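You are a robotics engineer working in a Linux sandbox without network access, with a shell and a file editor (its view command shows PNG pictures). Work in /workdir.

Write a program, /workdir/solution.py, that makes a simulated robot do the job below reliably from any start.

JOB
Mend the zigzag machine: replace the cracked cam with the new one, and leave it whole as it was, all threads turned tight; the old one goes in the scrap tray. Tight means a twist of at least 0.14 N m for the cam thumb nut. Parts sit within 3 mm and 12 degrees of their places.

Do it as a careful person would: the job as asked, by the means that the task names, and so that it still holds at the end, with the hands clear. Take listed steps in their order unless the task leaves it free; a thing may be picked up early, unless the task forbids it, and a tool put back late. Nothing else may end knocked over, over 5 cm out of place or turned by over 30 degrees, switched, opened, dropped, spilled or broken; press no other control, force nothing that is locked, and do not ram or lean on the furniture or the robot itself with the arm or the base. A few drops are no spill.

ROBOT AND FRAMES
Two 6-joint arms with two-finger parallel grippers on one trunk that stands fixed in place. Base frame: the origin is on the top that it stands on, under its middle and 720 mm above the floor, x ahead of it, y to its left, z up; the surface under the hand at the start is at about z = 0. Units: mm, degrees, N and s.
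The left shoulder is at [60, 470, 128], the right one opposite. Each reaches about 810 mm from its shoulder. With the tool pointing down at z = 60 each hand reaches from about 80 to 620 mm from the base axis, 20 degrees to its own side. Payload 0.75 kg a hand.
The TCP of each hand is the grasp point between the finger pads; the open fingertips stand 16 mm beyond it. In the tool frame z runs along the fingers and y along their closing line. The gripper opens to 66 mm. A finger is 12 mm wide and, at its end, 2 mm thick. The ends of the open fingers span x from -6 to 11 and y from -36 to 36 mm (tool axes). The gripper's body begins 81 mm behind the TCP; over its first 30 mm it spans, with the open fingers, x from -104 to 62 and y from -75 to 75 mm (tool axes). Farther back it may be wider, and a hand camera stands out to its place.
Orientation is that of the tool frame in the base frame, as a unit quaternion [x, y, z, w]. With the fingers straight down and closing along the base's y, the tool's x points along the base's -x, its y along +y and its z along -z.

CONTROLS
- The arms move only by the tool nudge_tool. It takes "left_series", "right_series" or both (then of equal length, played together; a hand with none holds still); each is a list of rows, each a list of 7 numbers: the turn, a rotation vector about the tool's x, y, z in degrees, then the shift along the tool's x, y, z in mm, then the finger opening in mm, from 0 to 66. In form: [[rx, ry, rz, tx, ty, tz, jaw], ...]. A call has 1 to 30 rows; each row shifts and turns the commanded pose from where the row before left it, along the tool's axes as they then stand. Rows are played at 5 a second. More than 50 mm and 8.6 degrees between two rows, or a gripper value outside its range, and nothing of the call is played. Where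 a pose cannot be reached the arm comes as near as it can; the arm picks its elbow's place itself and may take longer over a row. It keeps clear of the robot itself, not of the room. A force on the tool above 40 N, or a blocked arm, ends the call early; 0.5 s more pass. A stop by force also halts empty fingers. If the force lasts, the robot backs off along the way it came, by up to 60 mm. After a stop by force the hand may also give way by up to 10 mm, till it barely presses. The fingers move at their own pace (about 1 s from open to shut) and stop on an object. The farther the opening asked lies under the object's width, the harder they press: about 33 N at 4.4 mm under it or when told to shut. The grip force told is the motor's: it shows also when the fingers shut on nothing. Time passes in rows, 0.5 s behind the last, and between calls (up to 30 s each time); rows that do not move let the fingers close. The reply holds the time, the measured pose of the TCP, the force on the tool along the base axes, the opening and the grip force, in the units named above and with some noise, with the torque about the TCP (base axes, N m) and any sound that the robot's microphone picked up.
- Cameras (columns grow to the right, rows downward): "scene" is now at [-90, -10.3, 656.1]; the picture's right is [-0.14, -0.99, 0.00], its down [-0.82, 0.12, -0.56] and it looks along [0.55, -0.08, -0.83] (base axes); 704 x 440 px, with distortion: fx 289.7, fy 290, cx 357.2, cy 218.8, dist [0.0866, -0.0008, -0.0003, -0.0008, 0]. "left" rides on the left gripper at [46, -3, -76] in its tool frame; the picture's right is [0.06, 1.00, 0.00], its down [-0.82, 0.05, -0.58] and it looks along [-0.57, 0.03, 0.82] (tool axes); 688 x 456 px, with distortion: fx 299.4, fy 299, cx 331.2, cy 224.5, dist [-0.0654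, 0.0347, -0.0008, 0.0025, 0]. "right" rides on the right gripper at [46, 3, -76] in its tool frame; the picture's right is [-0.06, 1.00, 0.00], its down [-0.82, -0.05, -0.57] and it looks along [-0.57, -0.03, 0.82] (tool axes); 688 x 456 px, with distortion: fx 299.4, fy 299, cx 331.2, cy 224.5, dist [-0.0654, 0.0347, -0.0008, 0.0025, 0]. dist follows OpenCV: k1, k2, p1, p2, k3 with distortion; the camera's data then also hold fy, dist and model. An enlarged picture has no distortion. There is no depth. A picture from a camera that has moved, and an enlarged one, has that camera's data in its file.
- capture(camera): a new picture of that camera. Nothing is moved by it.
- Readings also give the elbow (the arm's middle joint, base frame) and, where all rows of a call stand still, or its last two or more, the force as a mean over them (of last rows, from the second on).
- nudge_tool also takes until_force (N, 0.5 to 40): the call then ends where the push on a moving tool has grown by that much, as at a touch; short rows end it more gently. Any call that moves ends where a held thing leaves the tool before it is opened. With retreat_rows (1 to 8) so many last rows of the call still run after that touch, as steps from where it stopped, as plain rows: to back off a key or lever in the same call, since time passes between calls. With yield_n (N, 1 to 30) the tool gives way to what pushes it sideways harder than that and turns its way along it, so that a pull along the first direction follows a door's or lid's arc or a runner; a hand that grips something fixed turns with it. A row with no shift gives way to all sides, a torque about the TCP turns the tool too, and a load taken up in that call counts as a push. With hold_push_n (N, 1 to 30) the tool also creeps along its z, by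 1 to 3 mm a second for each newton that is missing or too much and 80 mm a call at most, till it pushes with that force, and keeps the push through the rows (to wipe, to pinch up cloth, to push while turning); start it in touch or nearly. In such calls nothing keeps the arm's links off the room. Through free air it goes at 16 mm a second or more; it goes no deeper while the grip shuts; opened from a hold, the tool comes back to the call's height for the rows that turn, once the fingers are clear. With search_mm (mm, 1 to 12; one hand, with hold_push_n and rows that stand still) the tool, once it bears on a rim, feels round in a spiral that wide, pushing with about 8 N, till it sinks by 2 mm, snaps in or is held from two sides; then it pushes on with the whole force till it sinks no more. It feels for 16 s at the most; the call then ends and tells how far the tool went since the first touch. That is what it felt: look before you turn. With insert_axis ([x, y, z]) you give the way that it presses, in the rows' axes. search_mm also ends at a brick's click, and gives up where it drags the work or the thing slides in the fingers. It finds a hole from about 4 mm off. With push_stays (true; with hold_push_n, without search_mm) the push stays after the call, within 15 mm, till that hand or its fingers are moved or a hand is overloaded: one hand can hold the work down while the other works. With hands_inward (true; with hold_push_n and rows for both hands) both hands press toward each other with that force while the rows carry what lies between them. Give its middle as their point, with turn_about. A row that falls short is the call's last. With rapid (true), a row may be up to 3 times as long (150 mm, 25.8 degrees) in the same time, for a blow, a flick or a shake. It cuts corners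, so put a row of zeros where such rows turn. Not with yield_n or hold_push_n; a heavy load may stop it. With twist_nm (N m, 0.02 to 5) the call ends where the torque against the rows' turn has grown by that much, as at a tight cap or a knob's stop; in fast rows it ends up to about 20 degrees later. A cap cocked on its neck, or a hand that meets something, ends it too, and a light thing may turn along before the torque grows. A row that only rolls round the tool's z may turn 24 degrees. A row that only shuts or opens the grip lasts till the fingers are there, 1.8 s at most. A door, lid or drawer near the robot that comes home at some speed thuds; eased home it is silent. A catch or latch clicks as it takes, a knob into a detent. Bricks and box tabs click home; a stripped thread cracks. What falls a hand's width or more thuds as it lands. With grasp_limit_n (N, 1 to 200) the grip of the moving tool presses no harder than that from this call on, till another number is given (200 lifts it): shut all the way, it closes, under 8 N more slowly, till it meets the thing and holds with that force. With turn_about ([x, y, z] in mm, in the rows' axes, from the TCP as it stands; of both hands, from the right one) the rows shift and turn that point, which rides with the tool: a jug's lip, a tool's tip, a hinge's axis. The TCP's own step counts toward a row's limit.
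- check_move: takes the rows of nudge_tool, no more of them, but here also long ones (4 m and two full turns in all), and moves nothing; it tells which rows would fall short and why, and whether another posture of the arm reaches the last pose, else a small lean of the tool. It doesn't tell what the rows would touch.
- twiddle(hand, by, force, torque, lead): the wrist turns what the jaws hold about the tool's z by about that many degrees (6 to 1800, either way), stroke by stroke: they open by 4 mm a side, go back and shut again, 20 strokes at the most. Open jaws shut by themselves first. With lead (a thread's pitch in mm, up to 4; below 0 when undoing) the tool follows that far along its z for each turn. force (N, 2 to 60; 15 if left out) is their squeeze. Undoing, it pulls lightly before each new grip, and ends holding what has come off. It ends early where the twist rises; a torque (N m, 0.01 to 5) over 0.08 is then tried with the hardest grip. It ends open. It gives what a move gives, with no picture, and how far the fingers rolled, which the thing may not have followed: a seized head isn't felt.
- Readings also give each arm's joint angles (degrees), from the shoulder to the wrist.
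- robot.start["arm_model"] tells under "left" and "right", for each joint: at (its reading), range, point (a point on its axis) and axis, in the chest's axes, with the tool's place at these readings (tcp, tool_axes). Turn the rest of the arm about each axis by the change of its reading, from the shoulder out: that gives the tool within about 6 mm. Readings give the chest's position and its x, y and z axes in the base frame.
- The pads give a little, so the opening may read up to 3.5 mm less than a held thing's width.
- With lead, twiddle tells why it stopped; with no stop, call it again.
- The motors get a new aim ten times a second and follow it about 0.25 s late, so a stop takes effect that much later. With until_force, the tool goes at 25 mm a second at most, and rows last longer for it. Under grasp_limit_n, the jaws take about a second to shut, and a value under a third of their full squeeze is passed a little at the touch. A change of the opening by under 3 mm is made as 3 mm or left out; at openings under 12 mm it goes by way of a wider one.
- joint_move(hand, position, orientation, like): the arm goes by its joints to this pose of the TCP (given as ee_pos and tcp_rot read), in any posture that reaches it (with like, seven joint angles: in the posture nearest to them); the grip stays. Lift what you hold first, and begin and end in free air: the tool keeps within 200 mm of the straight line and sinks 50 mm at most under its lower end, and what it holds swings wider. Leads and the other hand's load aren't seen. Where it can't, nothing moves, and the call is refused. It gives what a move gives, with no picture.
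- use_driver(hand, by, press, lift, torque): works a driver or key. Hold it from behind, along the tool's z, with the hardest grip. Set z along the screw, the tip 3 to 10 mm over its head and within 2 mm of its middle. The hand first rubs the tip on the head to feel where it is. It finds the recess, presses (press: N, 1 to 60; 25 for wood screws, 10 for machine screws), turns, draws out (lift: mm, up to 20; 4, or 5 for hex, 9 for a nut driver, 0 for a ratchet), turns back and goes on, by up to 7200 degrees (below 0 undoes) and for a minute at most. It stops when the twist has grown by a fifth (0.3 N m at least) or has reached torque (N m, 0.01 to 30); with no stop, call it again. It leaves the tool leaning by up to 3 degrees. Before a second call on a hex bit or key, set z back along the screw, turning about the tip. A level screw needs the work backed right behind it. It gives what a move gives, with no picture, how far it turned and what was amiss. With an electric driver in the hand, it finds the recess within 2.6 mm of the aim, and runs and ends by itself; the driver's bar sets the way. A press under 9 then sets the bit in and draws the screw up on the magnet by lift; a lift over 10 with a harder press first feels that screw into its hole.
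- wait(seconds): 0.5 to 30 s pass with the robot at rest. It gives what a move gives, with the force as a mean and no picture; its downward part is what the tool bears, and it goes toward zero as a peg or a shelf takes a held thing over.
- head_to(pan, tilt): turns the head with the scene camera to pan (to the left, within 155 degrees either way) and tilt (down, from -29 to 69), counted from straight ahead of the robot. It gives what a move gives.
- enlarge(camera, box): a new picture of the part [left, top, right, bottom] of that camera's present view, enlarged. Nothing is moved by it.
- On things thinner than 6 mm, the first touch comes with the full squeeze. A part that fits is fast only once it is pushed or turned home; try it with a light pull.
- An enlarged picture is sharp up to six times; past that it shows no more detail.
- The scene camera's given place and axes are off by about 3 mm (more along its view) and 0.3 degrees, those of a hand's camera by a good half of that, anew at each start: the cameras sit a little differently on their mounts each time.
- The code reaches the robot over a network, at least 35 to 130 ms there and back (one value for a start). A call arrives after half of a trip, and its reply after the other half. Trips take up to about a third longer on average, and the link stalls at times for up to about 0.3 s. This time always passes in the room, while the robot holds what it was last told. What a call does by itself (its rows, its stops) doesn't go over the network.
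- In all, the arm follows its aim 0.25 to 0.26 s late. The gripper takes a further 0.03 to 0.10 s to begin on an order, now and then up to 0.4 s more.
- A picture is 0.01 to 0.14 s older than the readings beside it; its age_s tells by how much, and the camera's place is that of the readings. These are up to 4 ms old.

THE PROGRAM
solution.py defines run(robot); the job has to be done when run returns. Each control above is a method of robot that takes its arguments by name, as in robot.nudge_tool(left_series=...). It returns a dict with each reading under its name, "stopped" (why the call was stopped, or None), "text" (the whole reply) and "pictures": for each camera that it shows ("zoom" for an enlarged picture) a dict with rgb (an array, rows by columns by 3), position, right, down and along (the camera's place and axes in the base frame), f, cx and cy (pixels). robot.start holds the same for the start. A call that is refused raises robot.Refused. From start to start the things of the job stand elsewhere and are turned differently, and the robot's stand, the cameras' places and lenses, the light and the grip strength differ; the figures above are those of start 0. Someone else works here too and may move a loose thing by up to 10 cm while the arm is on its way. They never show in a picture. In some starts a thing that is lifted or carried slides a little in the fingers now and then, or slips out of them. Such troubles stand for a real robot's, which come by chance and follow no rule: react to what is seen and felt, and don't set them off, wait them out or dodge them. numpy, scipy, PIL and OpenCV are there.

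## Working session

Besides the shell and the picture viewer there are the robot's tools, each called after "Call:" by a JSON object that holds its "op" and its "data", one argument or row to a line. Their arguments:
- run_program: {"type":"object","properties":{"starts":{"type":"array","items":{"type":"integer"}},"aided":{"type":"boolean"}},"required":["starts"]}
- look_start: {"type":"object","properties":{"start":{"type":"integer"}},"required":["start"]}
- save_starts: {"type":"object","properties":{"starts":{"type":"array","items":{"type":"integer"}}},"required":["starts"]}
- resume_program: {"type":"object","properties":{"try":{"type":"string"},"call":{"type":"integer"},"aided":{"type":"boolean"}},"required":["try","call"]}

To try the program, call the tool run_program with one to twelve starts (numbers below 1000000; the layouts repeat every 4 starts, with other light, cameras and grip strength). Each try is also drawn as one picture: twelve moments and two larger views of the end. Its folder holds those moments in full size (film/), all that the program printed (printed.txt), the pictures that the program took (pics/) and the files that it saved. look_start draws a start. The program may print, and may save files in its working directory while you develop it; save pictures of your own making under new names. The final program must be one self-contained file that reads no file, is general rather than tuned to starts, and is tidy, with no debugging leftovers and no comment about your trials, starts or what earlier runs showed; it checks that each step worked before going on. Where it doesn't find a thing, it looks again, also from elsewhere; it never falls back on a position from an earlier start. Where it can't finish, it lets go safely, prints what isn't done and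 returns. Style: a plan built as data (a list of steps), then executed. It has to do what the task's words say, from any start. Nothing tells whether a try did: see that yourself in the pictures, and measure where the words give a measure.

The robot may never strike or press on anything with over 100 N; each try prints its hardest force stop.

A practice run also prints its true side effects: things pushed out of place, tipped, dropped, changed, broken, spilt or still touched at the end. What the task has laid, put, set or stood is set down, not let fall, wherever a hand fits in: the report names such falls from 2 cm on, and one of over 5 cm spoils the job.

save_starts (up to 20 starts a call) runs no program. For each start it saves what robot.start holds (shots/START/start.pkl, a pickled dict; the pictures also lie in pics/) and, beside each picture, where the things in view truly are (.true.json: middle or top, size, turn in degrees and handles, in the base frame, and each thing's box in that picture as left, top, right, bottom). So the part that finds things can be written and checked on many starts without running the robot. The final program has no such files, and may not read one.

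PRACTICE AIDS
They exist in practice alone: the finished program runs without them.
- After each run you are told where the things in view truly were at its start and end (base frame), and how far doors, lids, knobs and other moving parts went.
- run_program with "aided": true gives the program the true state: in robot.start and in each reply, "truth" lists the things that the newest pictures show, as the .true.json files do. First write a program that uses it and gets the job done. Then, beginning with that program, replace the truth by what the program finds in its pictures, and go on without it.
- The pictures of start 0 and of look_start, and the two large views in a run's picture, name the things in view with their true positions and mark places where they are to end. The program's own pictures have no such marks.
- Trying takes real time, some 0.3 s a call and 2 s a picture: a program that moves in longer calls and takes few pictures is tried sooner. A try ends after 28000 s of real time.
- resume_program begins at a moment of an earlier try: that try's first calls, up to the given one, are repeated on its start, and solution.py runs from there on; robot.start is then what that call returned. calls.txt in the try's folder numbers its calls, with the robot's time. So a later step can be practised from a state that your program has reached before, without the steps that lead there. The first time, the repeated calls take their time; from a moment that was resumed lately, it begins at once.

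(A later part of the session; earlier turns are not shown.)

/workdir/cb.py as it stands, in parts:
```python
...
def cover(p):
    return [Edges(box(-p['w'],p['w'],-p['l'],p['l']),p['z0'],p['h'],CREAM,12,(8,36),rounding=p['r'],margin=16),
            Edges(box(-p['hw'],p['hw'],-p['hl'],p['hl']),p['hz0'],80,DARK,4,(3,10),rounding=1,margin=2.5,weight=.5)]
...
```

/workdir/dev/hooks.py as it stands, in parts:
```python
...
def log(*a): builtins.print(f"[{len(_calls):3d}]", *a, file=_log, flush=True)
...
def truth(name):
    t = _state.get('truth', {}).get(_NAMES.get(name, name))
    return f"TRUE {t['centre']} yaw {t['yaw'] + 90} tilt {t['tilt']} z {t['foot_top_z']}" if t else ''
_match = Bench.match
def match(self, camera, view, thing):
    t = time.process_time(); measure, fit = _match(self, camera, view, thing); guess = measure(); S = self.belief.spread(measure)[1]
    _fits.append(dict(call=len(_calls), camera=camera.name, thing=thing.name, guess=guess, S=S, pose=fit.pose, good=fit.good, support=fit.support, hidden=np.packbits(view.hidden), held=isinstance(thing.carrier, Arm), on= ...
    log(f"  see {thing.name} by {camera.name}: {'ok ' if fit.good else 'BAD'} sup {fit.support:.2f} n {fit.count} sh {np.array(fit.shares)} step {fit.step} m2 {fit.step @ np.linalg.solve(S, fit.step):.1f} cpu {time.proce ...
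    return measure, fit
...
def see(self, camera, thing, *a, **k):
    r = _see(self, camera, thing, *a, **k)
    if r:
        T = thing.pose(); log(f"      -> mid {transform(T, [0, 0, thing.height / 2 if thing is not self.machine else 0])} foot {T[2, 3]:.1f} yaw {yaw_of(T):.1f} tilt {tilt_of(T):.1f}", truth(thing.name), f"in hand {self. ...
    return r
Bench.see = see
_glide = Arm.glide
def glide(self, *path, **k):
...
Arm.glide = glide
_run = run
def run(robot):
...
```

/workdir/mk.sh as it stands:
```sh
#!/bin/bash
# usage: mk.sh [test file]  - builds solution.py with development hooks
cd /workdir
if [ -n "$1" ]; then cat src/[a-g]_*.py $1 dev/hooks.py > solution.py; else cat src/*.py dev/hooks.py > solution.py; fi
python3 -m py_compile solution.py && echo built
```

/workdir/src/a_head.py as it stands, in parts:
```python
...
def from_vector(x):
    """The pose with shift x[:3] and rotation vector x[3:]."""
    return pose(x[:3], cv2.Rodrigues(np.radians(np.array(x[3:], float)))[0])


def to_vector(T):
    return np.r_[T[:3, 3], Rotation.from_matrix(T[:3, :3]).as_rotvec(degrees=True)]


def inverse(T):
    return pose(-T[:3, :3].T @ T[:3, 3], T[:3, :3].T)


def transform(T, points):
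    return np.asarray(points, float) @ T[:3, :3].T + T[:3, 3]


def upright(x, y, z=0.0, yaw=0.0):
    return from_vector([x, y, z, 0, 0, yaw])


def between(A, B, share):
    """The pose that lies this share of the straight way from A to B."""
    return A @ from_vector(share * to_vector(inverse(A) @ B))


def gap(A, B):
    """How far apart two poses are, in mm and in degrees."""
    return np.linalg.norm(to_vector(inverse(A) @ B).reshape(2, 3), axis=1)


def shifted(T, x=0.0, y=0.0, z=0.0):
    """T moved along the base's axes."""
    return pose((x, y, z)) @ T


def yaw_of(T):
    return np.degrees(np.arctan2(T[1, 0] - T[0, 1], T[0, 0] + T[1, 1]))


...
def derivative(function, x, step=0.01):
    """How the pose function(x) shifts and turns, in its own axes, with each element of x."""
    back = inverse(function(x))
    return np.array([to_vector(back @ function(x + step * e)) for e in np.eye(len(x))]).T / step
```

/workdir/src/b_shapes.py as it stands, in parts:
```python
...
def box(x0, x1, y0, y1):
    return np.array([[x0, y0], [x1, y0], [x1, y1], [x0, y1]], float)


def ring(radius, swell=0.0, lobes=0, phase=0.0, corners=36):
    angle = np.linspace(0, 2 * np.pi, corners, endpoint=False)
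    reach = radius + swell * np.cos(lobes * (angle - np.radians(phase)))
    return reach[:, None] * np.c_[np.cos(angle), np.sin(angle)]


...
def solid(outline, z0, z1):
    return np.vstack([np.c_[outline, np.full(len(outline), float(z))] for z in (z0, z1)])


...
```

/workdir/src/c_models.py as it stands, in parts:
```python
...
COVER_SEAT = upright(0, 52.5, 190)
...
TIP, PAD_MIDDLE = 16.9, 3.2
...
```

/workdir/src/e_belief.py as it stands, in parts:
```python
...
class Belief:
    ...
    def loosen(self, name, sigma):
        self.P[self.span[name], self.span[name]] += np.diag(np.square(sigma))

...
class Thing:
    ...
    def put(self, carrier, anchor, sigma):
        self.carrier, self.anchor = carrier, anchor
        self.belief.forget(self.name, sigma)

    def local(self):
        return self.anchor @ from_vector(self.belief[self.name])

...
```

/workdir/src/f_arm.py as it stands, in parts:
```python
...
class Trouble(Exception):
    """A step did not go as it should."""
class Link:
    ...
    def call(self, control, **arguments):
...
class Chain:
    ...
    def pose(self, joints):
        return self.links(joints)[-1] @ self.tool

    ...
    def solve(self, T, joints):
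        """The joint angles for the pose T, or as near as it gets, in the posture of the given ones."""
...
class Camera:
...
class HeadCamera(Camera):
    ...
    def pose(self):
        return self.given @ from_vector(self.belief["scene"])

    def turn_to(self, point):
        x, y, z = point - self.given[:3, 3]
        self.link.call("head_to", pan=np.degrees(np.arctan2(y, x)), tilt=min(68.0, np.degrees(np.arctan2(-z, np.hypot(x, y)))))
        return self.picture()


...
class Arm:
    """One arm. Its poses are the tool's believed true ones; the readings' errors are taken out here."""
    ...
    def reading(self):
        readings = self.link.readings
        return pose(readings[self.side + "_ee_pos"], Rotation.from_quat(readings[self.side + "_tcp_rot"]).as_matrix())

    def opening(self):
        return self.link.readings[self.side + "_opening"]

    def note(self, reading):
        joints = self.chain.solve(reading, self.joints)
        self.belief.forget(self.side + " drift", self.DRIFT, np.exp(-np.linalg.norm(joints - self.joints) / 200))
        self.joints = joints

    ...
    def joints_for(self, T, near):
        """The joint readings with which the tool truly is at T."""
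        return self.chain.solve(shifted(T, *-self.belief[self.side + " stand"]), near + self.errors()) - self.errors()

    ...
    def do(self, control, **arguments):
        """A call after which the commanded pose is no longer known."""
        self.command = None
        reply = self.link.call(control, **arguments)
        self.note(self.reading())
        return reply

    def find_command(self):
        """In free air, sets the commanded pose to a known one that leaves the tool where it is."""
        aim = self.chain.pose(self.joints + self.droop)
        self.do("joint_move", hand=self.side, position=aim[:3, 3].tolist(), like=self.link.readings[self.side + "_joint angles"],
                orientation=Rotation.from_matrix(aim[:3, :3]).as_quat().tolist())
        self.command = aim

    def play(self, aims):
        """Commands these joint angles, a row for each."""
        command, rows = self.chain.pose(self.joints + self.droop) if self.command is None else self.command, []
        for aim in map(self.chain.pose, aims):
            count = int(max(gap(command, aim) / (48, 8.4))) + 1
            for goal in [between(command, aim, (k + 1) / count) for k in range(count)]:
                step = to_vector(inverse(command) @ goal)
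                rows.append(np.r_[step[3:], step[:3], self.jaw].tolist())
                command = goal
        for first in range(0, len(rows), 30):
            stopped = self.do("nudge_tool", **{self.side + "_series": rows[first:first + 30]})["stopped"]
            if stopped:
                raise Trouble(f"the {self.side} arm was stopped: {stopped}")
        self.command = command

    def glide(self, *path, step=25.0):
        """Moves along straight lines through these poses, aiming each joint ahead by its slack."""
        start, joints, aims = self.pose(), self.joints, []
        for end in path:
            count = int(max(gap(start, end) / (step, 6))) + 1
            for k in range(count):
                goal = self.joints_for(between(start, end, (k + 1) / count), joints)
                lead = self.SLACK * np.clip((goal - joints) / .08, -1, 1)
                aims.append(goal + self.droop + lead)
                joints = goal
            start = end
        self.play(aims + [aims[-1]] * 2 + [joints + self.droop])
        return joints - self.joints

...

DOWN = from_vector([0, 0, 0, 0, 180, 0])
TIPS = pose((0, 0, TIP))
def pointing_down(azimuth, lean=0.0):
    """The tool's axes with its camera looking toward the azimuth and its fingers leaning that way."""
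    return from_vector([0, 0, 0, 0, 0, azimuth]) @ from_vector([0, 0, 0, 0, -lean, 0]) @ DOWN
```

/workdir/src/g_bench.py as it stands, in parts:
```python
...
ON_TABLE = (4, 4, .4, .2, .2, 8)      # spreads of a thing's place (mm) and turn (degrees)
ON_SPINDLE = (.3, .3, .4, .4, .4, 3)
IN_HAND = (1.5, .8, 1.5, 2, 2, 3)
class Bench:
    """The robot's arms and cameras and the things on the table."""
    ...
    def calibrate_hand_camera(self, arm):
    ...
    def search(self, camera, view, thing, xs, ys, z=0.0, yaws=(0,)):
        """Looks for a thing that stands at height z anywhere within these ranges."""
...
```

Call:
{"op": "run_program", "data": {
  "starts": [0],
  "aided": true
}}

```text
start 0: the program ran to its end; ended at 390 s after 297 calls; force stops 0; side effects: none; picture: runs/011_start0/film.png
truly, at the start (base frame, mm): new cam middle [165.0, 320.0, 8.0], turned -65.0 degrees; top cover middle [195.0, 57.0, 230.0], turned -90.0 degrees; scrap tray top [145.0, -260.0, 4.0], turned -90.0 degrees; leaflet middle [411.0, -307.0, 133.0], turned -86.0 degrees; fabric bolt middle [360.0, -800.0, 203.0], turned -91.0 degrees; scrap tray middle [145.0, -260.0, 13.0], turned -90.0 degrees
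truly, at the end (base frame, mm): new cam middle [165.0, 320.0, 8.0], turned -65.0 degrees; top cover middle [195.0, 57.0, 230.0], turned -90.0 degrees; scrap tray top [145.0, -260.0, 4.0], turned -90.0 degrees; leaflet middle [411.0, -307.0, 133.0], turned -86.0 degrees; fabric bolt middle [360.0, -800.0, 203.0], turned -91.0 degrees; scrap tray middle [145.0, -260.0, 13.0], turned -90.0 degrees; zigzag machine middle [195.0, 55.0, 122.0], turned -90.0 degrees
```

```bash
cd /workdir; cat runs/011_start0/log.txt | cut -c1-250
```

```text
[ 29] 0 (1, 0.08, 0.15, 0, 3, 1) first [1.2  0.65 2.95 0.13 0.25 0.14] later [0.72 0.76 1.41 0.07 0.24 0.14] droop [-0.01 -1.14 -0.34  0.04 -0.15 -0.05]
[ 53] 0 (0.6, 0.08, 0.15, 0, 3, 1) first [1.33 2.1  2.89 0.06 0.42 0.19] later [1.   1.52 2.72 0.09 0.29 0.17] droop [-0.08 -1.07 -0.7  -0.08  0.16 -0.01]
[ 77] 0 (0.8, 0.2, 0.15, 0, 3, 1) first [0.94 1.57 1.91 0.1  0.21 0.07] later [0.81 1.08 2.31 0.1  0.21 0.09] droop [ 0.12 -1.33 -0.56 -0.09  0.08  0.01]
[101] 0 (0.8, 0.08, 0.15, 0, 3, 0) first [1.11 1.1  2.43 0.07 0.25 0.21] later [0.89 0.81 1.86 0.08 0.26 0.17] droop [-0.1  -1.1  -0.62  0.06  0.09 -0.02]
[125] 0 (0.8, 0.1, 0.15, 1, 3, 1) first [0.57 0.75 2.64 0.59 0.31 0.14] later [0.56 0.67 1.04 0.52 0.19 0.12] droop [ 0.11 -1.14 -0.37  0.   -0.08  0.03]
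[149] 0 (0.8, 0.1, 0.15, 1, 3, 0) first [0.73 0.43 1.16 0.34 0.55 0.08] later [0.74 0.45 1.11 0.32 0.47 0.08] droop [ 0.19 -1.19 -0.39 -0.05 -0.12  0.16]
[177] 12 (1, 0.08, 0.15, 0, 3, 1) first [1.18 0.76 1.45 0.07 0.19 0.09] later [0.79 0.78 1.23 0.11 0.2  0.1 ] droop [ 0.03 -0.92 -0.85 -0.03 -0.    0.1 ]
[201] 12 (0.6, 0.08, 0.15, 0, 3, 1) first [1.02 1.56 0.96 0.09 0.13 0.07] later [0.83 1.24 1.36 0.1  0.2  0.06] droop [ 0.02 -0.8  -0.71  0.01 -0.05 -0.02]
[225] 12 (0.8, 0.2, 0.15, 0, 3, 1) first [1.19 1.39 2.9  0.07 0.23 0.1 ] later [0.54 1.07 2.2  0.09 0.23 0.11] droop [ 0.05 -1.02 -0.76  0.07  0.05  0.05]
[249] 12 (0.8, 0.08, 0.15, 0, 3, 0) first [0.58 1.26 2.02 0.12 0.26 0.14] later [0.66 0.95 1.29 0.12 0.25 0.18] droop [ 0.06 -1.11 -0.67 -0.01  0.06  0.08]
[273] 12 (0.8, 0.1, 0.15, 1, 3, 1) first [0.83 0.69 2.11 0.61 0.81 0.13] later [0.67 0.62 1.38 0.53 1.02 0.07] droop [ 0.12 -1.02 -0.65  0.06 -0.03  0.1 ]
[297] 12 (0.8, 0.1, 0.15, 1, 3, 0) first [0.71 0.41 0.91 0.16 1.1  0.13] later [0.51 0.4  0.5  0.18 1.   0.08] droop [ 0.17 -0.94 -0.73  0.03  0.03  0.13]
[297] cpu 1.67105917
```

```bash
cd /workdir; python3 - <<'E'
s=open('src/f_arm.py').read()
i=s.index('    def glide(self'); j=s.index('DOWN = from_vector')
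s=s[:i]+'''    def aim(self, goal, start):
        """The command that brings the joints from start to goal against gravity and friction."""
        return goal + self.droop + .9 * self.SLACK * np.clip((goal - start) / .1, -1, 1)

    def glide(self, *path, step=25.0):
        """Moves along straight lines through these poses."""
        start, joints, aims = self.pose(), self.joints, []
        for end in path:
            count = int(max(gap(start, end) / (step, 6))) + 1
            for k in range(count):
                goal = self.joints_for(between(start, end, (k + 1) / count), joints)
                aims.append(self.aim(goal, joints))
                joints = goal
            start = end
        self.play(aims + aims[-1:] * 2)

    def trim(self, T, learning=.2):
        """A small correction toward T, made mostly by the wrist, whose joints stick least."""
        miss = self.joints_for(T, self.joints) - self.joints
        J = derivative(lambda joints: self.chain.pose(joints) @ TIPS, self.joints) / np.c_[[.2, .2, .6, .3, .3, .3]]
        goal = self.joints + np.linalg.solve(J.T @ J + np.diag([100, 150, 40, 1, 1, 1]), J.T @ J @ miss)
        self.play([self.aim(goal, self.joints)] * 3)
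        self.droop = np.clip(self.droop + learning * (goal - self.joints), -2.5, 2.5)

    def miss(self, T):
        """How far the fingertips are from where T has them: sideways, in height, and in degrees."""
        x, y, z = (self.pose() @ TIPS - T @ TIPS)[:3, 3]
        return np.array([np.hypot(x, y), abs(z), gap(self.pose(), T)[1]])

    def settle(self, T, within=(1.0, 1.5, 1.2), tries=8):
        """In free air, corrects till the tool is this near to T."""
        for _ in range(tries):
            if (self.miss(T) < within).all():
                return True
            self.trim(T)
        return (self.miss(T) < within).all()

    def roll(self, angle, rise=0.0, pace=22.0, **limits):
        """Rolls the wrist alone by this angle about the tool's z; tells why it stopped short, if it did."""
        count = int(abs(angle) / pace) + 1
        return self.nudge([[0, 0, angle / count, 0, 0, -rise / count]] * count + [[0] * 6], **limits)

    def set_jaw(self, opening):
        self.jaw = opening
        self.nudge([[0] * 6] * 2)
        return self.opening()


'''+s[j:]
i=s.index('    def play(self'); j=s.index('    def aim(self')
s=s[:i]+'''    def nudge(self, rows, **limits):
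        """Plays rows of a turn and a shift; tells why they were stopped, if they were."""
        command = self.command
        series = [[*map(float, row), self.jaw] for row in rows]
        stopped = self.do("nudge_tool", **{self.side + "_series": series}, **limits)["stopped"]
        if command is not None and not stopped and "hold_push_n" not in limits:
            for row in series:
                command = command @ from_vector(row[3:6] + row[:3])
            self.command = command
        return stopped

    def play(self, aims):
        """Commands these joint angles one after the other."""
        if self.command is None:
            self.command = self.chain.pose(self.joints + self.droop)
        command, rows = self.command, []
        for aim in map(self.chain.pose, aims):
            count = int(max(gap(command, aim) / (48, 8.4))) + 1
            for goal in [between(command, aim, (k + 1) / count) for k in range(count)]:
                rows.append(np.roll(to_vector(inverse(command) @ goal), 3))
                command = goal
        for first in range(0, len(rows), 30):
            stopped = self.nudge(rows[first:first + 30])
            if stopped:
                raise Trouble(f"the {self.side} arm was stopped: {stopped}")

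'''+s[j:]
s=s.replace('''        self.command = None
        reply = self.link.call(control, **arguments)
        self.note(self.reading())
        return reply
''','''        reply = self.link.call(control, **arguments)
        self.command = None
        self.note(self.reading())
        return reply
''')
open('src/f_arm.py','w').write(s)
s=open('dev/hooks.py').read()
i=s.index('_glide = Arm.glide'); j=s.index('_run = run')
s=s[:i]+'''def _wrap(name):
    old = getattr(Arm, name)
    def new(self, *path, **k):
        r = old(self, *path, **k); R = self.link.readings; T = self.pose() @ TIPS; s = self.side
        extra = f"miss {T[:3, 3] - (path[-1] @ TIPS)[:3, 3]} {to_vector(T @ inverse(path[-1] @ TIPS))[3:]}" if np.ndim(path[-1]) == 2 else f"{path} {k} -> {r} T {R[s + '_torque']}"
        log(f"  {s[0]} {name} t={R['clock']:.0f} tips {T[:3, 3]} {extra} q {np.round(self.joints).astype(int)} F {R[s + '_contact_force']} jaw {self.opening()}/{R[s + '_grasp_force']}")
        return r
    setattr(Arm, name, new)
for _n in ('glide', 'trim', 'roll', 'set_jaw'): _wrap(_n)
'''+s[j:]
s=s.replace("_fits.append(dict(call=len(_calls),","_fits.append(dict(call=len(_calls), zoom=view.number,")
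s=s.replace("_match = Bench.match","""_picture = Camera.picture
def picture(self, *a, **k):
    v = _picture(self, *a, **k); v.number = sum(c[0] == 'enlarge' for c in _calls) - 1; return v
Camera.picture = picture
_match = Bench.match""")
open('dev/hooks.py','w').write(s)
E
cat > dev/t5.py <<'E'

def hold(thing_pose, height, azimuth, lean, x=PAD_MIDDLE):
    return pose(transform(thing_pose, [0, 0, height])) @ pointing_down(azimuth, lean) @ pose((-x, 0, -TIP))

def run(robot):
    b = Bench(robot); L, R = b.arms
    for a in b.arms: log(b.calibrate_hand_camera(a), b.belief[a.side + ' camera'])
    view = b.head.turn_to(np.array([260, 60, 100.]))
    log(b.search(b.head, view, b.cover, (100, 500), (-300, 300), 190, np.arange(-40, 41, 4)))
    b.machine.put(None, b.cover.pose() @ inverse(COVER_SEAT), (3, 3, .4, .1, .1, 1)); b.cover.put(b.machine, COVER_SEAT, (.6, .6, .3, .1, .1, .2))
    b.see(b.head, b.cover)
    new = b.things['new cam']
    log(b.search(b.head, view, new, (0, 600), (-560, 560)))
    b.head.picture(solid(box(80, 210, -330, -190), 0, 25), 6)
    L.find_command(); L.jaw = 50
    def go(a, *path, **k): a.glide(*path, **k); a.settle(path[-1], (2, 3, 2))
    def take(a, t): t.put(a, inverse(a.pose()) @ t.pose(), IN_HAND)
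    goal = lambda t, T: T @ inverse(t.local())
    def down(a, t, park):
        go(a, goal(t, shifted(park, z=25)), step=20); b.belief.loosen(t.name, IN_HAND); b.see(a.camera, t); b.see(b.head, t)
        a.glide(goal(t, shifted(park, z=5)), step=6); a.settle(goal(t, shifted(park, z=5)))
        a.glide(goal(t, shifted(park, z=-6)), step=3)
        a.glide(a.pose()); a.set_jaw(a.opening() + 16); t.put(None, park, ON_TABLE)
        a.glide(shifted(a.pose(), z=40), step=10); b.see(a.camera, t); a.glide(shifted(a.pose(), z=230)); b.see(b.head, t)
    g = lambda dz: shifted(hold(b.cover.pose(), 65, yaw_of(b.cover.pose()) - 90, 10), z=dz)
    go(L, pose((220, 300, 340)) @ pointing_down(-45, 10), g(60))
    b.see(L.camera, b.cover)
    go(L, g(25)); b.see(L.camera, b.cover)
    L.glide(g(0), step=6); L.settle(g(0))
    log('grip', L.set_jaw(0)); take(L, b.cover); b.see(L.camera, b.cover)
    L.glide(shifted(L.pose(), z=80), step=8)
    park = upright(460, 230, 0, 0)
    L.glide(goal(b.cover, upright(260, 200, 270)), goal(b.cover, shifted(park, z=270)), step=20)
    down(L, b.cover, park)
    blue, old, nut = b.things['scallop cam'], b.things['cracked cam'], b.nut
    old.put(b.machine, upright(0, 0, 201), ON_SPINDLE); blue.put(b.machine, upright(0, 0, 217), ON_SPINDLE); nut.put(b.machine, upright(0, 0, 233), ON_SPINDLE)
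    b.see(b.head, b.machine); b.see(b.head, blue); b.see(b.head, nut)
    g = lambda dz, lean=0, az=-74: shifted(hold(nut.pose(), 2.5, az, lean, 0), z=dz)
    L.jaw = 40
    go(L, shifted(g(60, 12), y=150), g(60, 12))
    b.see(L.camera, b.machine); b.see(L.camera, blue); b.see(L.camera, nut)
    go(L, g(20))
    b.see(L.camera, b.machine); b.see(L.camera, blue); b.see(L.camera, nut)
    L.glide(g(0), step=6); L.settle(g(0), (.7, 1, .7)); rise = 0
    for i in range(16):
        L.set_jaw(32); L.roll(L.joints[5] + 135)
        az = yaw_of(L.pose() @ DOWN)
        L.settle(g(rise, 0, az), (.8, 1.2, 1)); L.set_jaw(0)
        L.roll(-270); before = L.pose()
        L.glide(shifted(before, z=6), step=3); lifted = L.pose()[2, 3] - before[2, 3]
        b.head.picture(transform(nut.pose(), solid(ring(40), -30, 40)), 6); log('stroke', i, 'lifted', lifted, truth('nut'))
        if lifted > 3.5: break
        L.glide(before); rise += .75
    nut.put(L, inverse(before) @ shifted(nut.pose(), z=rise), IN_HAND)
    L.glide(shifted(L.pose(), z=12), step=4); b.see(L.camera, nut)
    L.roll(L.joints[5]); b.see(L.camera, nut); b.see(b.head, nut)
    park = upright(300, 430, 0, yaw_of(nut.pose()) + 60)
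    L.glide(goal(nut, shifted(nut.pose(), y=80)), goal(nut, shifted(park, z=260)))
    down(L, nut, park)
    b.see(b.head, blue)
    for a, cam, az, park in ((L, blue, -74, upright(320, 320, 0, 50)), (R, old, 74, upright(149, -263, 4, -45))):
        g = lambda dz: shifted(hold(cam.pose(), 9.8, az, 12), z=dz)
        a.find_command(); a.jaw = 44
        go(a, shifted(g(70), y=-2 * az), g(70)); b.see(a.camera, b.machine); b.see(a.camera, cam)
        go(a, g(30)); b.see(a.camera, b.machine); b.see(a.camera, cam)
        a.glide(g(0), step=6); a.settle(g(0)); b.see(a.camera, cam); a.set_jaw(0); take(a, cam); b.see(a.camera, cam)
        T = a.pose()
        for dz in (10, 20, 35, 50, 85):
            a.glide(shifted(T, z=dz), step=4); b.see(a.camera, cam); b.see(b.head, cam)
        b.see(a.camera, b.machine); a.camera.picture(transform(b.machine.pose(), solid(ring(25), 197, 260)), 2.5)
        a.glide(goal(cam, shifted(park, z=270)))
        down(a, cam, park)
        b.head.picture(transform(b.machine.pose(), solid(ring(30), 197, 250)), 6)
        a.glide(a.home)
    b.head.picture(transform(b.machine.pose(), solid(ring(30), 197, 250)), 6)
    go(L, shifted(hold(b.machine.pose(), 270, -74, 12), y=150), shifted(hold(b.machine.pose(), 270, -74, 12), y=15))
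    b.see(L.camera, b.machine); L.camera.picture(transform(b.machine.pose(), solid(ring(12), 197, 245)), 5)
    go(L, shifted(hold(b.machine.pose(), 255, -74, 25), y=15))
    b.see(L.camera, b.machine); L.camera.picture(transform(b.machine.pose(), solid(ring(12), 197, 245)), 5)
    go(L, shifted(hold(b.machine.pose(), 255, 0, 0), x=-10))
    b.see(L.camera, b.machine); L.camera.picture(transform(b.machine.pose(), solid(ring(12), 197, 245)), 5)
E
./mk.sh dev/t5.py
```

```text
built
```

Call:
{"op": "run_program", "data": {
  "starts": [1],
  "aided": true
}}

```text
start 1: the program ran to its end; ended at 279 s after 206 calls; force stops 1, the hardest at 59 N; side effects: none; picture: runs/012_start1/film.png
truly, at the start (base frame, mm): new cam middle [165.0, 320.0, 8.0], turned -65.0 degrees; top cover middle [195.0, 57.0, 230.0], turned -90.0 degrees; scrap tray top [145.0, -260.0, 4.0], turned -90.0 degrees; leaflet middle [425.0, -315.0, 133.0], turned -81.0 degrees; fabric bolt middle [360.0, -800.0, 203.0], turned -91.0 degrees; scrap tray middle [145.0, -260.0, 13.0], turned -90.0 degrees
truly, at the end (base frame, mm): new cam middle [165.0, 320.0, 8.0], turned -65.0 degrees; scallop cam middle [194.0, 5.0, 225.0], turned -74.0 degrees; top cover middle [462.0, 229.0, 40.0], turned -91.0 degrees; cam thumb nut middle [195.0, 5.0, 240.0], turned 73.0 degrees; cracked cam middle [195.0, 5.0, 209.0], turned -89.0 degrees; scrap tray top [145.0, -260.0, 4.0], turned -90.0 degrees; leaflet middle [425.0, -315.0, 133.0], turned -81.0 degrees; fabric bolt middle [360.0, -800.0, 203.0], turned -91.0 degrees; scrap tray middle [145.0, -260.0, 13.0], turned -90.0 degrees; zigzag machine middle [195.0, 55.0, 122.0], turned -90.0 degrees
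", line 870, in run
    down(L, nut, park)
    ~~~~^^^^^^^^^^^^^^
  File "solution.py", line 832, in down
    a.glide(goal(t, shifted(park, z=5)), step=6); a.settle(goal(t, shifted(park, z=5)))
    ~~~~~~~^^^^^^^^^^^^^^^^^^^^^^^^^^^^^^^^^^^^^
  File "solution.py", line 935, in new
    r = old(self, *path, **k); R = self.link.readings; T = self.pose() @ TIPS; s = self.side
  File "solution.py", line 665, in glide
    self.play(aims + aims[-1:] * 2)
    ~~~~~~~~~^^^^^^^^^^^^^^^^^^^^^^
  File "solution.py", line 649, in play
    raise Trouble(f"the {self.side} arm was stopped: {stopped}")
<run_path>.Trouble: the left arm was stopped: stopped in row 11 (left hand): the force on the tool passed its limit at 59 N (the readings are from after the stop); the commanded pose is now the measured one
```

```bash
cd /workdir; cat runs/012_start1/log.txt | cut -c1-260 | sed -n '30,$p' | grep -v " trim "
```

```text
[ 23]   see cover by scene: ok  sup 0.97 n 82 sh [0.99 0.82] step [-0.84 -2.76 -1.08  0.22  0.42 -0.09] m2 1.7 cpu 0.5
[ 23]       -> mid [458.06 228.36  62.29] foot 22.3 yaw -0.1 tilt 0.7 TRUE [460.0, 228.0, 63.0] yaw -1.0 tilt 0 z [22.0, 103.0] in hand [-0.29  0.24 -0.37  0.14  0.27  0.1 ] 
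[ 24]   l glide t=35 tips [459.03 227.06  69.26] miss [-0.72 -0.23 -2.12] [ 0.17  0.24 -0.15] q [ 28  22  88   9  65 -69] F [0.2, -0.5, 1.4] jaw 13.5/32.7
[ 29]   l glide t=42 tips [460.83 226.82  65.44] miss [ 1.09 -0.48  5.06] [-0.08 -0.32 -0.01] q [ 28  22  89   9  64 -69] F [2.2, -0.9, 10.3] jaw 13.5/33.1
[ 30]   l glide t=43 tips [460.06 227.03  65.85] miss [-0.78  0.22  0.41] [ 0.08  0.24 -0.02] q [ 28  22  89   9  64 -69] F [-4.9, 1.5, -2.4] jaw 13.5/33.3
[ 31]   l set_jaw t=44 tips [461.62 226.05  65.94] (29.5,) {} -> 29.5 T [0.11, 0.04, 0.03] q [ 28  22  89   9  63 -69] F [3.6, -2.3, -0.8] jaw 29.5/0.1
[ 32]   l glide t=46 tips [461.52 226.44 104.39] miss [-0.1   0.39 -1.56] [ 0.16  0.14 -0.35] q [ 28  20  84   8  70 -68] F [0.8, -0.2, -4.9] jaw 29.5/0.1
[ 33]   see cover by left: ok  sup 0.89 n 45 sh [1.   0.65] step [-0.4  -0.26 -0.04  0.02  0.09 -0.42] m2 0.0 cpu 0.5
[ 33]       -> mid [459.88 229.78  40.01] foot 0.0 yaw -0.4 tilt 0.0 TRUE [462.0, 229.0, 40.0] yaw -1.0 tilt 0 z [0.0, 80.0]  err [-0.6  -0.09 -0.06  0.9   1.11  2.18]
[ 34]   l glide t=49 tips [459.22 227.8  323.92] miss [ -2.55   1.88 -10.81] [-0.69 -1.78 -0.09] q [ 28  28  27   9 116 -61] F [1.0, -0.1, -2.9] jaw 29.5/0.0
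[ 35]   see cover by scene: ok  sup 1.00 n 114 sh [1. 1.] step [ 0.38  0.24 -0.84  0.03  0.15  0.16] m2 1.6 cpu 0.0
[ 35]       -> mid [460.52 230.11  39.86] foot -0.1 yaw -0.2 tilt 0.1 TRUE [462.0, 229.0, 40.0] yaw -1.0 tilt 0 z [0.0, 80.0]  
[ 36]   see machine by scene: ok  sup 0.74 n 95 sh [0.48 1.   1.  ] step [ 0.15 -0.28 -0.18  0.03  0.09 -0.16] m2 1.6 cpu 2.0
[ 36]       -> mid [195.57   5.36   0.  ] foot 0.0 yaw 0.4 tilt 0.0   
[ 37]   see scallop cam by scene: BAD sup 0.54 n 15 sh [0.54 0.   0.  ] step [-0.65  0.05 -0.3  -0.01 -0.09 -0.54] m2 2.6 cpu 0.7
[ 38]   see nut by scene: ok  sup 0.68 n 27 sh [0.46 1.  ] step [-0.09  0.05 -0.04 -0.03  0.01 -0.  ] m2 0.1 cpu 0.5
[ 38]       -> mid [195.39   5.38 238.96] foot 233.0 yaw 0.4 tilt 0.0 TRUE [195.0, 5.0, 239.0] yaw 0.0 tilt 0 z [233.0, 245.0]  
[ 39]   l glide t=58 tips [195.6    5.1  297.84] miss [ 0.21 -0.28  2.38] [-0.04 -0.03 -0.27] q [ 74  22  44  -1 102  -3] F [-2.7, 13.6, -9.4] jaw 39.4/0.0
[ 40]   see machine by left: ok  sup 0.93 n 56 sh [0.89 0.   1.  ] step [-1.71 -0.34 -1.73  0.12  0.18  0.21] m2 1.1 cpu 0.7
[ 40]       -> mid [195.43   5.48  -0.01] foot -0.0 yaw 0.4 tilt 0.0   err [-0.74 -0.36 -0.01  0.77  1.11  1.97]
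[ 41]   see scallop cam by left: BAD sup 0.43 n 13 sh [0.43 0.   0.  ] step [-0.04  1.04  0.26 -0.08  0.07 -0.33] m2 3.6 cpu 0.7
[ 42]   see nut by left: ok  sup 0.60 n 24 sh [0.33 1.  ] step [ 0.17 -0.01  0.11  0.02  0.02  0.01] m2 0.2 cpu 0.5
[ 42]       -> mid [195.33   5.41 238.98] foot 233.0 yaw 0.4 tilt 0.0 TRUE [195.0, 5.0, 239.0] yaw 0.0 tilt 0 z [233.0, 245.0]  err [-0.69 -0.35 -0.02  0.72  1.1   1.99]
[ 43]   l glide t=62 tips [195.36   5.33 256.66] miss [ 0.03 -0.08  1.18] [-0.03  0.12  0.04] q [ 75  33  33  -1 113  -2] F [-0.8, 3.0, -0.5] jaw 39.4/0.1
[ 44]   see machine by left: ok  sup 0.87 n 53 sh [0.77 1.   1.  ] step [ 0.2   0.39  0.07  0.03 -0.01  0.09] m2 0.1 cpu 0.0
[ 44]       -> mid [195.4    5.45  -0.01] foot -0.0 yaw 0.4 tilt 0.0   err [-0.68 -0.35  0.    0.76  1.06  1.95]
[ 45]   see scallop cam by left: BAD sup 0.32 n 10 sh [0.32 0.   0.  ] step [-0.15  0.14  0.11  0.01 -0.02 -4.83] m2 2.8 cpu 0.7
[ 46]   see nut by left: BAD sup 0.55 n 22 sh [0.25 1.  ] step [ 0.06  0.06  0.09 -0.02 -0.    0.01] m2 0.1 cpu 0.5
[ 47]   l glide t=65 tips [195.13   4.85 233.05] miss [-0.19 -0.58 -2.43] [-0.07  0.17 -0.1 ] q [ 75  29  44  -1 106  -2] F [5.5, -17.2, 7.2] jaw 39.4/0.1
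[ 56]   l set_jaw t=76 tips [195.61   5.73 236.31] (32,) {} -> 31.5 T [-0.05, -0.05, -0.02] q [ 75  29  43  -1 106  -2] F [-1.8, 5.3, -1.8] jaw 31.5/0.1
[ 57]   l roll t=78 tips [196.1    5.41 234.81] (np.float64(133.08226878405182),) {} -> None T [-0.14, 0.04, 0.07] q [  75   29   44   -1  106 -134] F [-0.5, 4.7, -2.0] jaw 31.5/0.1
[ 58]   l set_jaw t=79 tips [195.6    5.49 235.02] (0,) {} -> 20.2 T [-0.39, -0.02, 0.11] q [  75   29   43   -1  107 -135] F [-3.6, 10.6, 0.2] jaw 20.2/32.9
[ 59]   l roll t=82 tips [194.68   5.21 235.64] (-270,) {} -> None T [0.35, 0.17, -0.07] q [  75   29   44   -1  106 -175] F [3.2, -11.7, 11.5] jaw 20.2/33.1
[ 60]   l glide t=84 tips [195.14   5.17 235.75] miss [ 0.46 -0.04 -5.89] [ 0.2  -0.01  0.04] q [  75   29   44   -1  106 -175] F [-4.7, 13.7, -1.7] jaw 20.2/33.4
[ 61] stroke 0 lifted 0.11095926949451496 TRUE [195.0, 5.0, 240.0] yaw -50.0 tilt 0 z [234.0, 246.0]
[ 62]   l glide t=86 tips [195.17   5.   235.69] miss [ 0.49 -0.21  0.05] [-0.68 -0.18  0.05] q [  75   28   45   -1  105 -175] F [3.2, -13.3, 9.8] jaw 20.2/33.0
[ 63]   l set_jaw t=88 tips [195.19   5.13 235.79] (32,) {} -> 32.2 T [0.06, -0.02, 0.05] q [  75   28   45   -1  105 -175] F [0.3, -2.6, 1.0] jaw 32.2/0.1
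[ 64]   l roll t=88 tips [194.11   6.68 238.23] (np.float64(-40.0),) {} -> None T [-0.08, -0.14, -0.11] q [  74   28   45    0  106 -175] F [-4.3, 13.9, -7.6] jaw 32.2/0.1
[ 73]   l set_jaw t=100 tips [194.82   5.83 237.43] (0,) {} -> 20.6 T [-0.08, -0.11, 0.02] q [  74   29   44    0  106 -175] F [-2.3, 7.5, 0.9] jaw 20.6/33.5
[ 74]   l roll t=101 tips [194.86   5.83 237.44] (-270,) {} -> None T [0.12, -0.2, -0.09] q [  74   29   44    0  106 -175] F [-0.3, -1.2, -0.3] jaw 20.6/33.3
[ 75]   l glide t=102 tips [194.86   5.83 237.44] miss [ 0. -0. -6.] [-0. -0.  0.] q [  74   29   44    0  106 -175] F [-1.4, 0.8, 0.4] jaw 20.6/33.4
[ 76] stroke 1 lifted 1.4210854715202004e-13 TRUE [195.0, 5.0, 240.0] yaw -10.0 tilt 0 z [234.0, 246.0]
[ 77]   l glide t=103 tips [194.89   5.71 237.49] miss [ 0.03 -0.12  0.05] [-0.72 -0.15  0.03] q [  74   28   45    0  105 -175] F [2.6, -11.7, 11.3] jaw 20.6/33.2
[ 78]   l set_jaw t=104 tips [196.68   5.25 234.59] (32,) {} -> 31.5 T [0.12, -0.04, -0.03] q [  74   28   46    0  104 -175] F [1.9, -9.7, 5.0] jaw 31.5/0.1
[ 79]   l roll t=105 tips [197.13   5.35 234.1 ] (np.float64(-40.0),) {} -> None T [0.11, -0.1, -0.04] q [  74   28   46    0  104 -175] F [2.5, -10.4, 5.3] jaw 31.5/0.1
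[ 88]   l set_jaw t=116 tips [195.06   6.57 233.54] (0,) {} -> 20.6 T [0.06, -0.11, 0.08] q [  73   27   48    2  102 -175] F [-0.3, -1.5, 0.8] jaw 20.6/33.5
[ 89]   l roll t=118 tips [194.35   6.86 233.72] (-270,) {} -> None T [-0.05, -0.42, -0.11] q [  74   26   49    2  102 -175] F [0.7, -2.6, -0.1] jaw 20.6/33.1
[ 90]   l glide t=118 tips [194.35   6.86 233.72] miss [ 0.  0. -6.] [0. 0. 0.] q [  74   26   49    2  102 -175] F [-2.3, 1.2, -0.5] jaw 20.6/32.8
[ 91] stroke 2 lifted 0.0 
[ 92]   l glide t=120 tips [194.36   6.76 233.78] miss [ 0.01 -0.1   0.06] [-0.97 -0.1   0.1 ] q [  74   25   50    2  101 -175] F [2.7, -15.5, 8.1] jaw 20.6/33.0
[ 93]   l set_jaw t=121 tips [197.25   7.98 233.3 ] (32,) {} -> 31.6 T [0.05, 0.09, 0.06] q [  73   25   51    2  101 -175] F [2.9, -10.6, 5.6] jaw 31.6/0.1
[ 94]   l roll t=122 tips [197.64   8.18 233.3 ] (np.float64(-40.0),) {} -> None T [-0.01, -0.11, -0.04] q [  73   25   51    2  101 -175] F [1.4, -5.9, 2.1] jaw 31.6/0.1
[103]   l set_jaw t=133 tips [194.91   6.   234.21] (0,) {} -> 20.6 T [0.25, 0.06, 0.1] q [  73   24   53    4   98 -175] F [5.3, -14.3, 5.2] jaw 20.6/33.0
[104]   l roll t=134 tips [194.26   5.83 234.4 ] (-270,) {} -> None T [0.28, -0.56, -0.12] q [  73   24   53    4   98 -175] F [3.9, -15.0, 6.0] jaw 20.8/33.1
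[105]   l glide t=135 tips [194.24   5.9  234.41] miss [-0.02  0.07 -6.  ] [-0.09  0.07  0.03] q [  73   23   53    4   97 -175] F [4.0, -13.8, 7.1] jaw 20.8/32.9
[106] stroke 3 lifted -0.0008135144437915187 
[107]   l glide t=136 tips [194.3    5.71 234.37] miss [ 0.04 -0.12 -0.04] [-1.04 -0.19  0.16] q [  73   22   55    4   96 -175] F [3.4, -12.3, 8.6] jaw 21.0/32.6
[108]   l set_jaw t=137 tips [190.61   4.91 234.7 ] (32,) {} -> 31.8 T [-0.14, 0.03, -0.09] q [  73   23   55    4   96 -175] F [-0.2, -1.8, 1.5] jaw 31.8/0.1
[109]   l roll t=138 tips [190.68   4.98 234.8 ] (np.float64(-40.0),) {} -> None T [-0.1, -0.11, -0.08] q [  73   22   55    4   96 -175] F [-0.3, -3.3, 1.5] jaw 31.8/0.1
[118]   l set_jaw t=150 tips [193.86   4.98 227.06] (0,) {} -> 24.6 T [-0.15, -0.14, 0.15] q [  71   20   61    7   91 -175] F [-1.6, 5.2, -1.7] jaw 24.6/33.6
[119]   l roll t=151 tips [194.07   4.96 227.44] (-270,) {} -> None T [0.08, -0.49, -0.63] q [  71   20   61    7   91 -175] F [4.4, -7.5, 1.7] jaw 25.2/33.1
[120]   l glide t=151 tips [194.08   4.96 227.44] miss [ 0. -0. -6.] [-0.   -0.02 -0.  ] q [  71   20   61    7   91 -175] F [5.2, -12.2, 5.5] jaw 25.2/32.7
[121] stroke 4 lifted -0.0012770377972231017 TRUE [195.0, 5.0, 240.0] yaw 72.0 tilt 0 z [234.0, 246.0]
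[122]   l glide t=153 tips [194.07   4.93 227.44] miss [-0.01 -0.03  0.  ] [-0.73  0.01  0.22] q [  71   19   62    7   89 -175] F [3.8, -12.9, 7.7] jaw 25.2/32.5
[123]   l set_jaw t=154 tips [191.48   4.26 227.87] (32,) {} -> 32.2 T [-0.01, 0.09, 0.01] q [  71   19   62    7   89 -175] F [-1.1, 0.3, 0.7] jaw 32.2/0.0
[124]   l roll t=155 tips [192.33   6.81 227.7 ] (np.float64(-40.0),) {} -> None T [-0.03, -0.12, -0.06] q [  71   19   62    8   90 -175] F [-3.8, 9.6, -4.8] jaw 32.2/0.1
[133]   l set_jaw t=167 tips [190.8   -2.35 226.98] (0,) {} -> 23.6 T [0.16, 0.0, 0.11] q [  71   19   64    9   86 -175] F [3.8, -11.9, 5.7] jaw 23.6/32.7
[134]   l roll t=168 tips [196.29  -8.7  228.94] (-270,) {} -> None T [0.17, -0.14, -0.23] q [  71   19   63    8   84 -175] F [5.0, -13.9, -2.1] jaw 16.6/33.0
[135]   l glide t=169 tips [196.39  -8.7  228.95] miss [ 0.1  0.  -6. ] [0.   0.   0.01] q [  71   19   63    8   84 -175] F [4.5, -13.8, -2.8] jaw 16.6/33.2
[136] stroke 5 lifted 0.00036231616124382526 TRUE [195.0, 5.0, 240.0] yaw 88.0 tilt 0 z [234.0, 246.0]
[137]   l glide t=170 tips [196.38  -9.1  229.2 ] miss [ 0.09 -0.4   0.25] [-1.25  0.12  0.41] q [  71   18   65    8   82 -175] F [8.8, -29.2, 10.2] jaw 16.6/32.8
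[138]   l set_jaw t=172 tips [196.48  -9.4  229.3 ] (32,) {} -> 32.4 T [0.09, -0.07, 0.05] q [  71   18   65    8   82 -175] F [0.6, -1.7, 1.2] jaw 32.4/0.2
[139]   l roll t=172 tips [196.59  -9.65 228.8 ] (np.float64(-40.0),) {} -> None T [0.1, -0.07, -0.09] q [  71   18   65    9   82 -175] F [3.0, -8.6, 4.1] jaw 32.4/0.1
[148]   l set_jaw t=184 tips [188.26 -11.56 226.41] (0,) {} -> 16.2 T [-0.08, 0.09, 0.06] q [  71   15   70   10   77 -175] F [-3.0, 5.9, -0.7] jaw 16.2/33.3
[149]   l roll t=186 tips [197.19 -12.9  228.01] (-270,) {} -> None T [0.18, -0.5, -0.08] q [  70   15   70   10   76 -175] F [1.2, -6.0, 3.1] jaw 15.9/32.2
[150]   l glide t=186 tips [197.1  -12.92 228.04] miss [-0.09 -0.02 -5.97] [-0.05  0.32  0.08] q [  70   15   70   10   76 -175] F [0.9, -4.4, 2.7] jaw 15.9/32.9
[151] stroke 6 lifted 0.01933929906448384 TRUE [195.0, 5.0, 240.0] yaw 124.0 tilt 0 z [234.0, 246.0]
[152]   l glide t=188 tips [197.24 -13.3  228.32] miss [ 0.06 -0.4   0.31] [-1.27  0.34  0.53] q [  70   14   71   11   74 -175] F [3.7, -11.5, 8.9] jaw 15.9/33.1
[153]   l set_jaw t=190 tips [197.14 -13.5  228.42] (32,) {} -> 31.9 T [0.11, -0.07, 0.0] q [  70   14   71   11   74 -175] F [0.2, -2.2, 1.5] jaw 31.9/0.0
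[154]   l roll t=190 tips [194.92 -10.85 228.66] (np.float64(-40.0),) {} -> None T [-0.06, -0.1, -0.07] q [  70   15   69   11   77 -175] F [-4.4, 10.9, -4.6] jaw 31.9/0.0
[163]   l set_jaw t=202 tips [184.73 -20.99 228.81] (0,) {} -> 0.0 T [-0.11, -0.1, -0.01] q [  73   14   73    8   71 -175] F [-2.9, 0.1, -2.5] jaw 0.0/25.7
[164]   l roll t=203 tips [190.53 -24.15 232.64] (-270,) {} -> None T [0.33, -0.05, -0.2] q [  72   14   72    8   71 -175] F [3.3, -17.2, 10.3] jaw 0.0/25.8
[165]   l glide t=204 tips [190.37 -24.21 232.8 ] miss [-0.17 -0.06 -5.84] [-0.16  0.62  0.18] q [  72   14   72    9   71 -175] F [3.2, -17.0, 10.8] jaw 0.0/25.8
[166] stroke 7 lifted 0.13309255303181544 
[167]   l glide t=206 tips [190.71 -24.52 233.05] miss [ 0.17 -0.36  0.41] [-1.2   0.3   0.45] q [  72   13   74    9   69 -175] F [3.7, -19.6, 14.7] jaw 0.0/25.7
[168]   l set_jaw t=207 tips [174.87 -27.92 235.94] (32,) {} -> 30.8 T [-0.14, -0.22, -0.18] q [  74   12   74    9   69 -175] F [-3.1, -11.6, 7.5] jaw 30.8/0.0
[169]   l roll t=208 tips [174.97 -27.92 235.94] (np.float64(-40.0),) {} -> None T [0.37, -0.17, -0.29] q [  74   12   74    9   69 -175] F [-1.5, -17.1, 12.3] jaw 30.9/0.0
[178]   l set_jaw t=219 tips [186.77 -19.96 223.73] (0,) {} -> 13.2 T [-0.19, 0.04, -0.03] q [  73   12   76    8   68 -175] F [-5.1, -1.1, -0.1] jaw 13.2/32.8
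[179] STOPPED nudge_tool stopped in row 4 (left hand): the held thing left the tool; the commanded pose is now the measured one
[179]   l roll t=221 tips [198.87 -25.36 230.48] (-270,) {} -> stopped in row 4 (left hand): the held thing left the tool; the commanded pose is now the measured one T [-0.04, -0.09, 0.11] q [  72   12   75    8   66 -175] F [0.3, -1.5, 0.9] jaw 0.0/23.5
[180]   l glide t=222 tips [198.26 -24.8  236.18] miss [-0.61  0.56 -0.3 ] [ 0.14  0.18 -0.18] q [  72   12   74    8   67 -175] F [-1.8, 8.3, -4.2] jaw 0.0/24.1
[181] stroke 8 lifted 5.717121682962983 TRUE [195.0, 5.0, 240.0] yaw 163.0 tilt 0 z [234.0, 246.0]
[182]   l glide t=224 tips [197.49 -22.78 246.04] miss [-0.78  2.02 -2.14] [ 0.25 -0.1  -0.34] q [  72   12   72    8   70 -175] F [-2.7, 8.0, -4.5] jaw 0.0/23.5
[183]   see nut by left: BAD sup 0.00 n 0 sh [0. 0.] step [0. 0. 0. 0. 0. 0.] m2 0.0 cpu 0.5
[184]   l roll t=226 tips [196.45 -22.79 246.35] (np.float64(-175.0),) {} -> None T [-0.07, -0.19, -0.03] q [  72   12   72    8   70 -175] F [-3.2, 7.3, -3.7] jaw 0.0/23.6
[185]   see nut by left: BAD sup 0.00 n 0 sh [0. 0.] step [0. 0. 0. 0. 0. 0.] m2 0.0 cpu 0.5
[186]   see nut by scene: BAD sup 0.70 n 7 sh [0.7 0. ] step [ -8.58  -1.62 -10.63   1.14   0.66  -0.71] m2 10.6 cpu 0.5
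[188]   l glide t=233 tips [195.99 -74.69 321.57] miss [-132.31 -492.07   70.06] [-32.79  55.15 108.39] q [ 74  38  15   6 101  10] F [-0.9, 3.6, -0.6] jaw 0.0/23.7
[190]   l glide t=238 tips [ 224.19 -120.65  265.82] miss [-104.11 -538.02  249.32] [-35.9   57.77 112.01] q [73 44 16  6 90 13] F [-1.2, 3.6, -0.2] jaw 0.0/24.0
[199]   see nut by left: BAD sup 0.00 n 0 sh [0. 0.] step [0. 0. 0. 0. 0. 0.] m2 0.0 cpu 0.5
[200]   see nut by scene: BAD sup 0.29 n 6 sh [0.29 0.29] step [ 5.91  4.43 -2.85  0.26 -0.72  0.36] m2 1.2 cpu 0.5
[206] STOPPED nudge_tool stopped in row 11 (left hand): the force on the tool passed its limit at 59 N (the readings are from after the stop); the commanded pose is now the measured one
[206] Traceback (most recent call last):
  File "solution.py", line 944, in run
    try: _run(robot)
         ~~~~^^^^^^^
  File "solution.py", line 870, in run
    down(L, nut, park)
    ~~~~^^^^^^^^^^^^^^
  File "solution.py", line 832, in down
    a.glide(goal(t, shifted(park, z=5)), step=6); a.settle(goal(t, shifted(park, z=5)))
    ~~~~~~~^^^^^^^^^^^^^^^^^^^^^^^^^^^^^^^^^^^^^
  File "solution.py", line 935, in new
    r = old(self, *path, **k); R = self.link.readings; T = self.pose() @ TIPS; s = self.side
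  File "solution.py", line 665, in glide
    self.play(aims + aims[-1:] * 2)
    ~~~~~~~~~^^^^^^^^^^^^^^^^^^^^^^
  File "solution.py", line 649, in play
    raise Trouble(f"the {self.side} arm was stopped: {stopped}")
<run_path>.Trouble: the left arm was stopped: stopped in row 11 (left hand): the force on the tool passed its limit at 59 N (the readings are from after the stop); the commanded pose is now the measured one

[206] cpu 20.365885794
```

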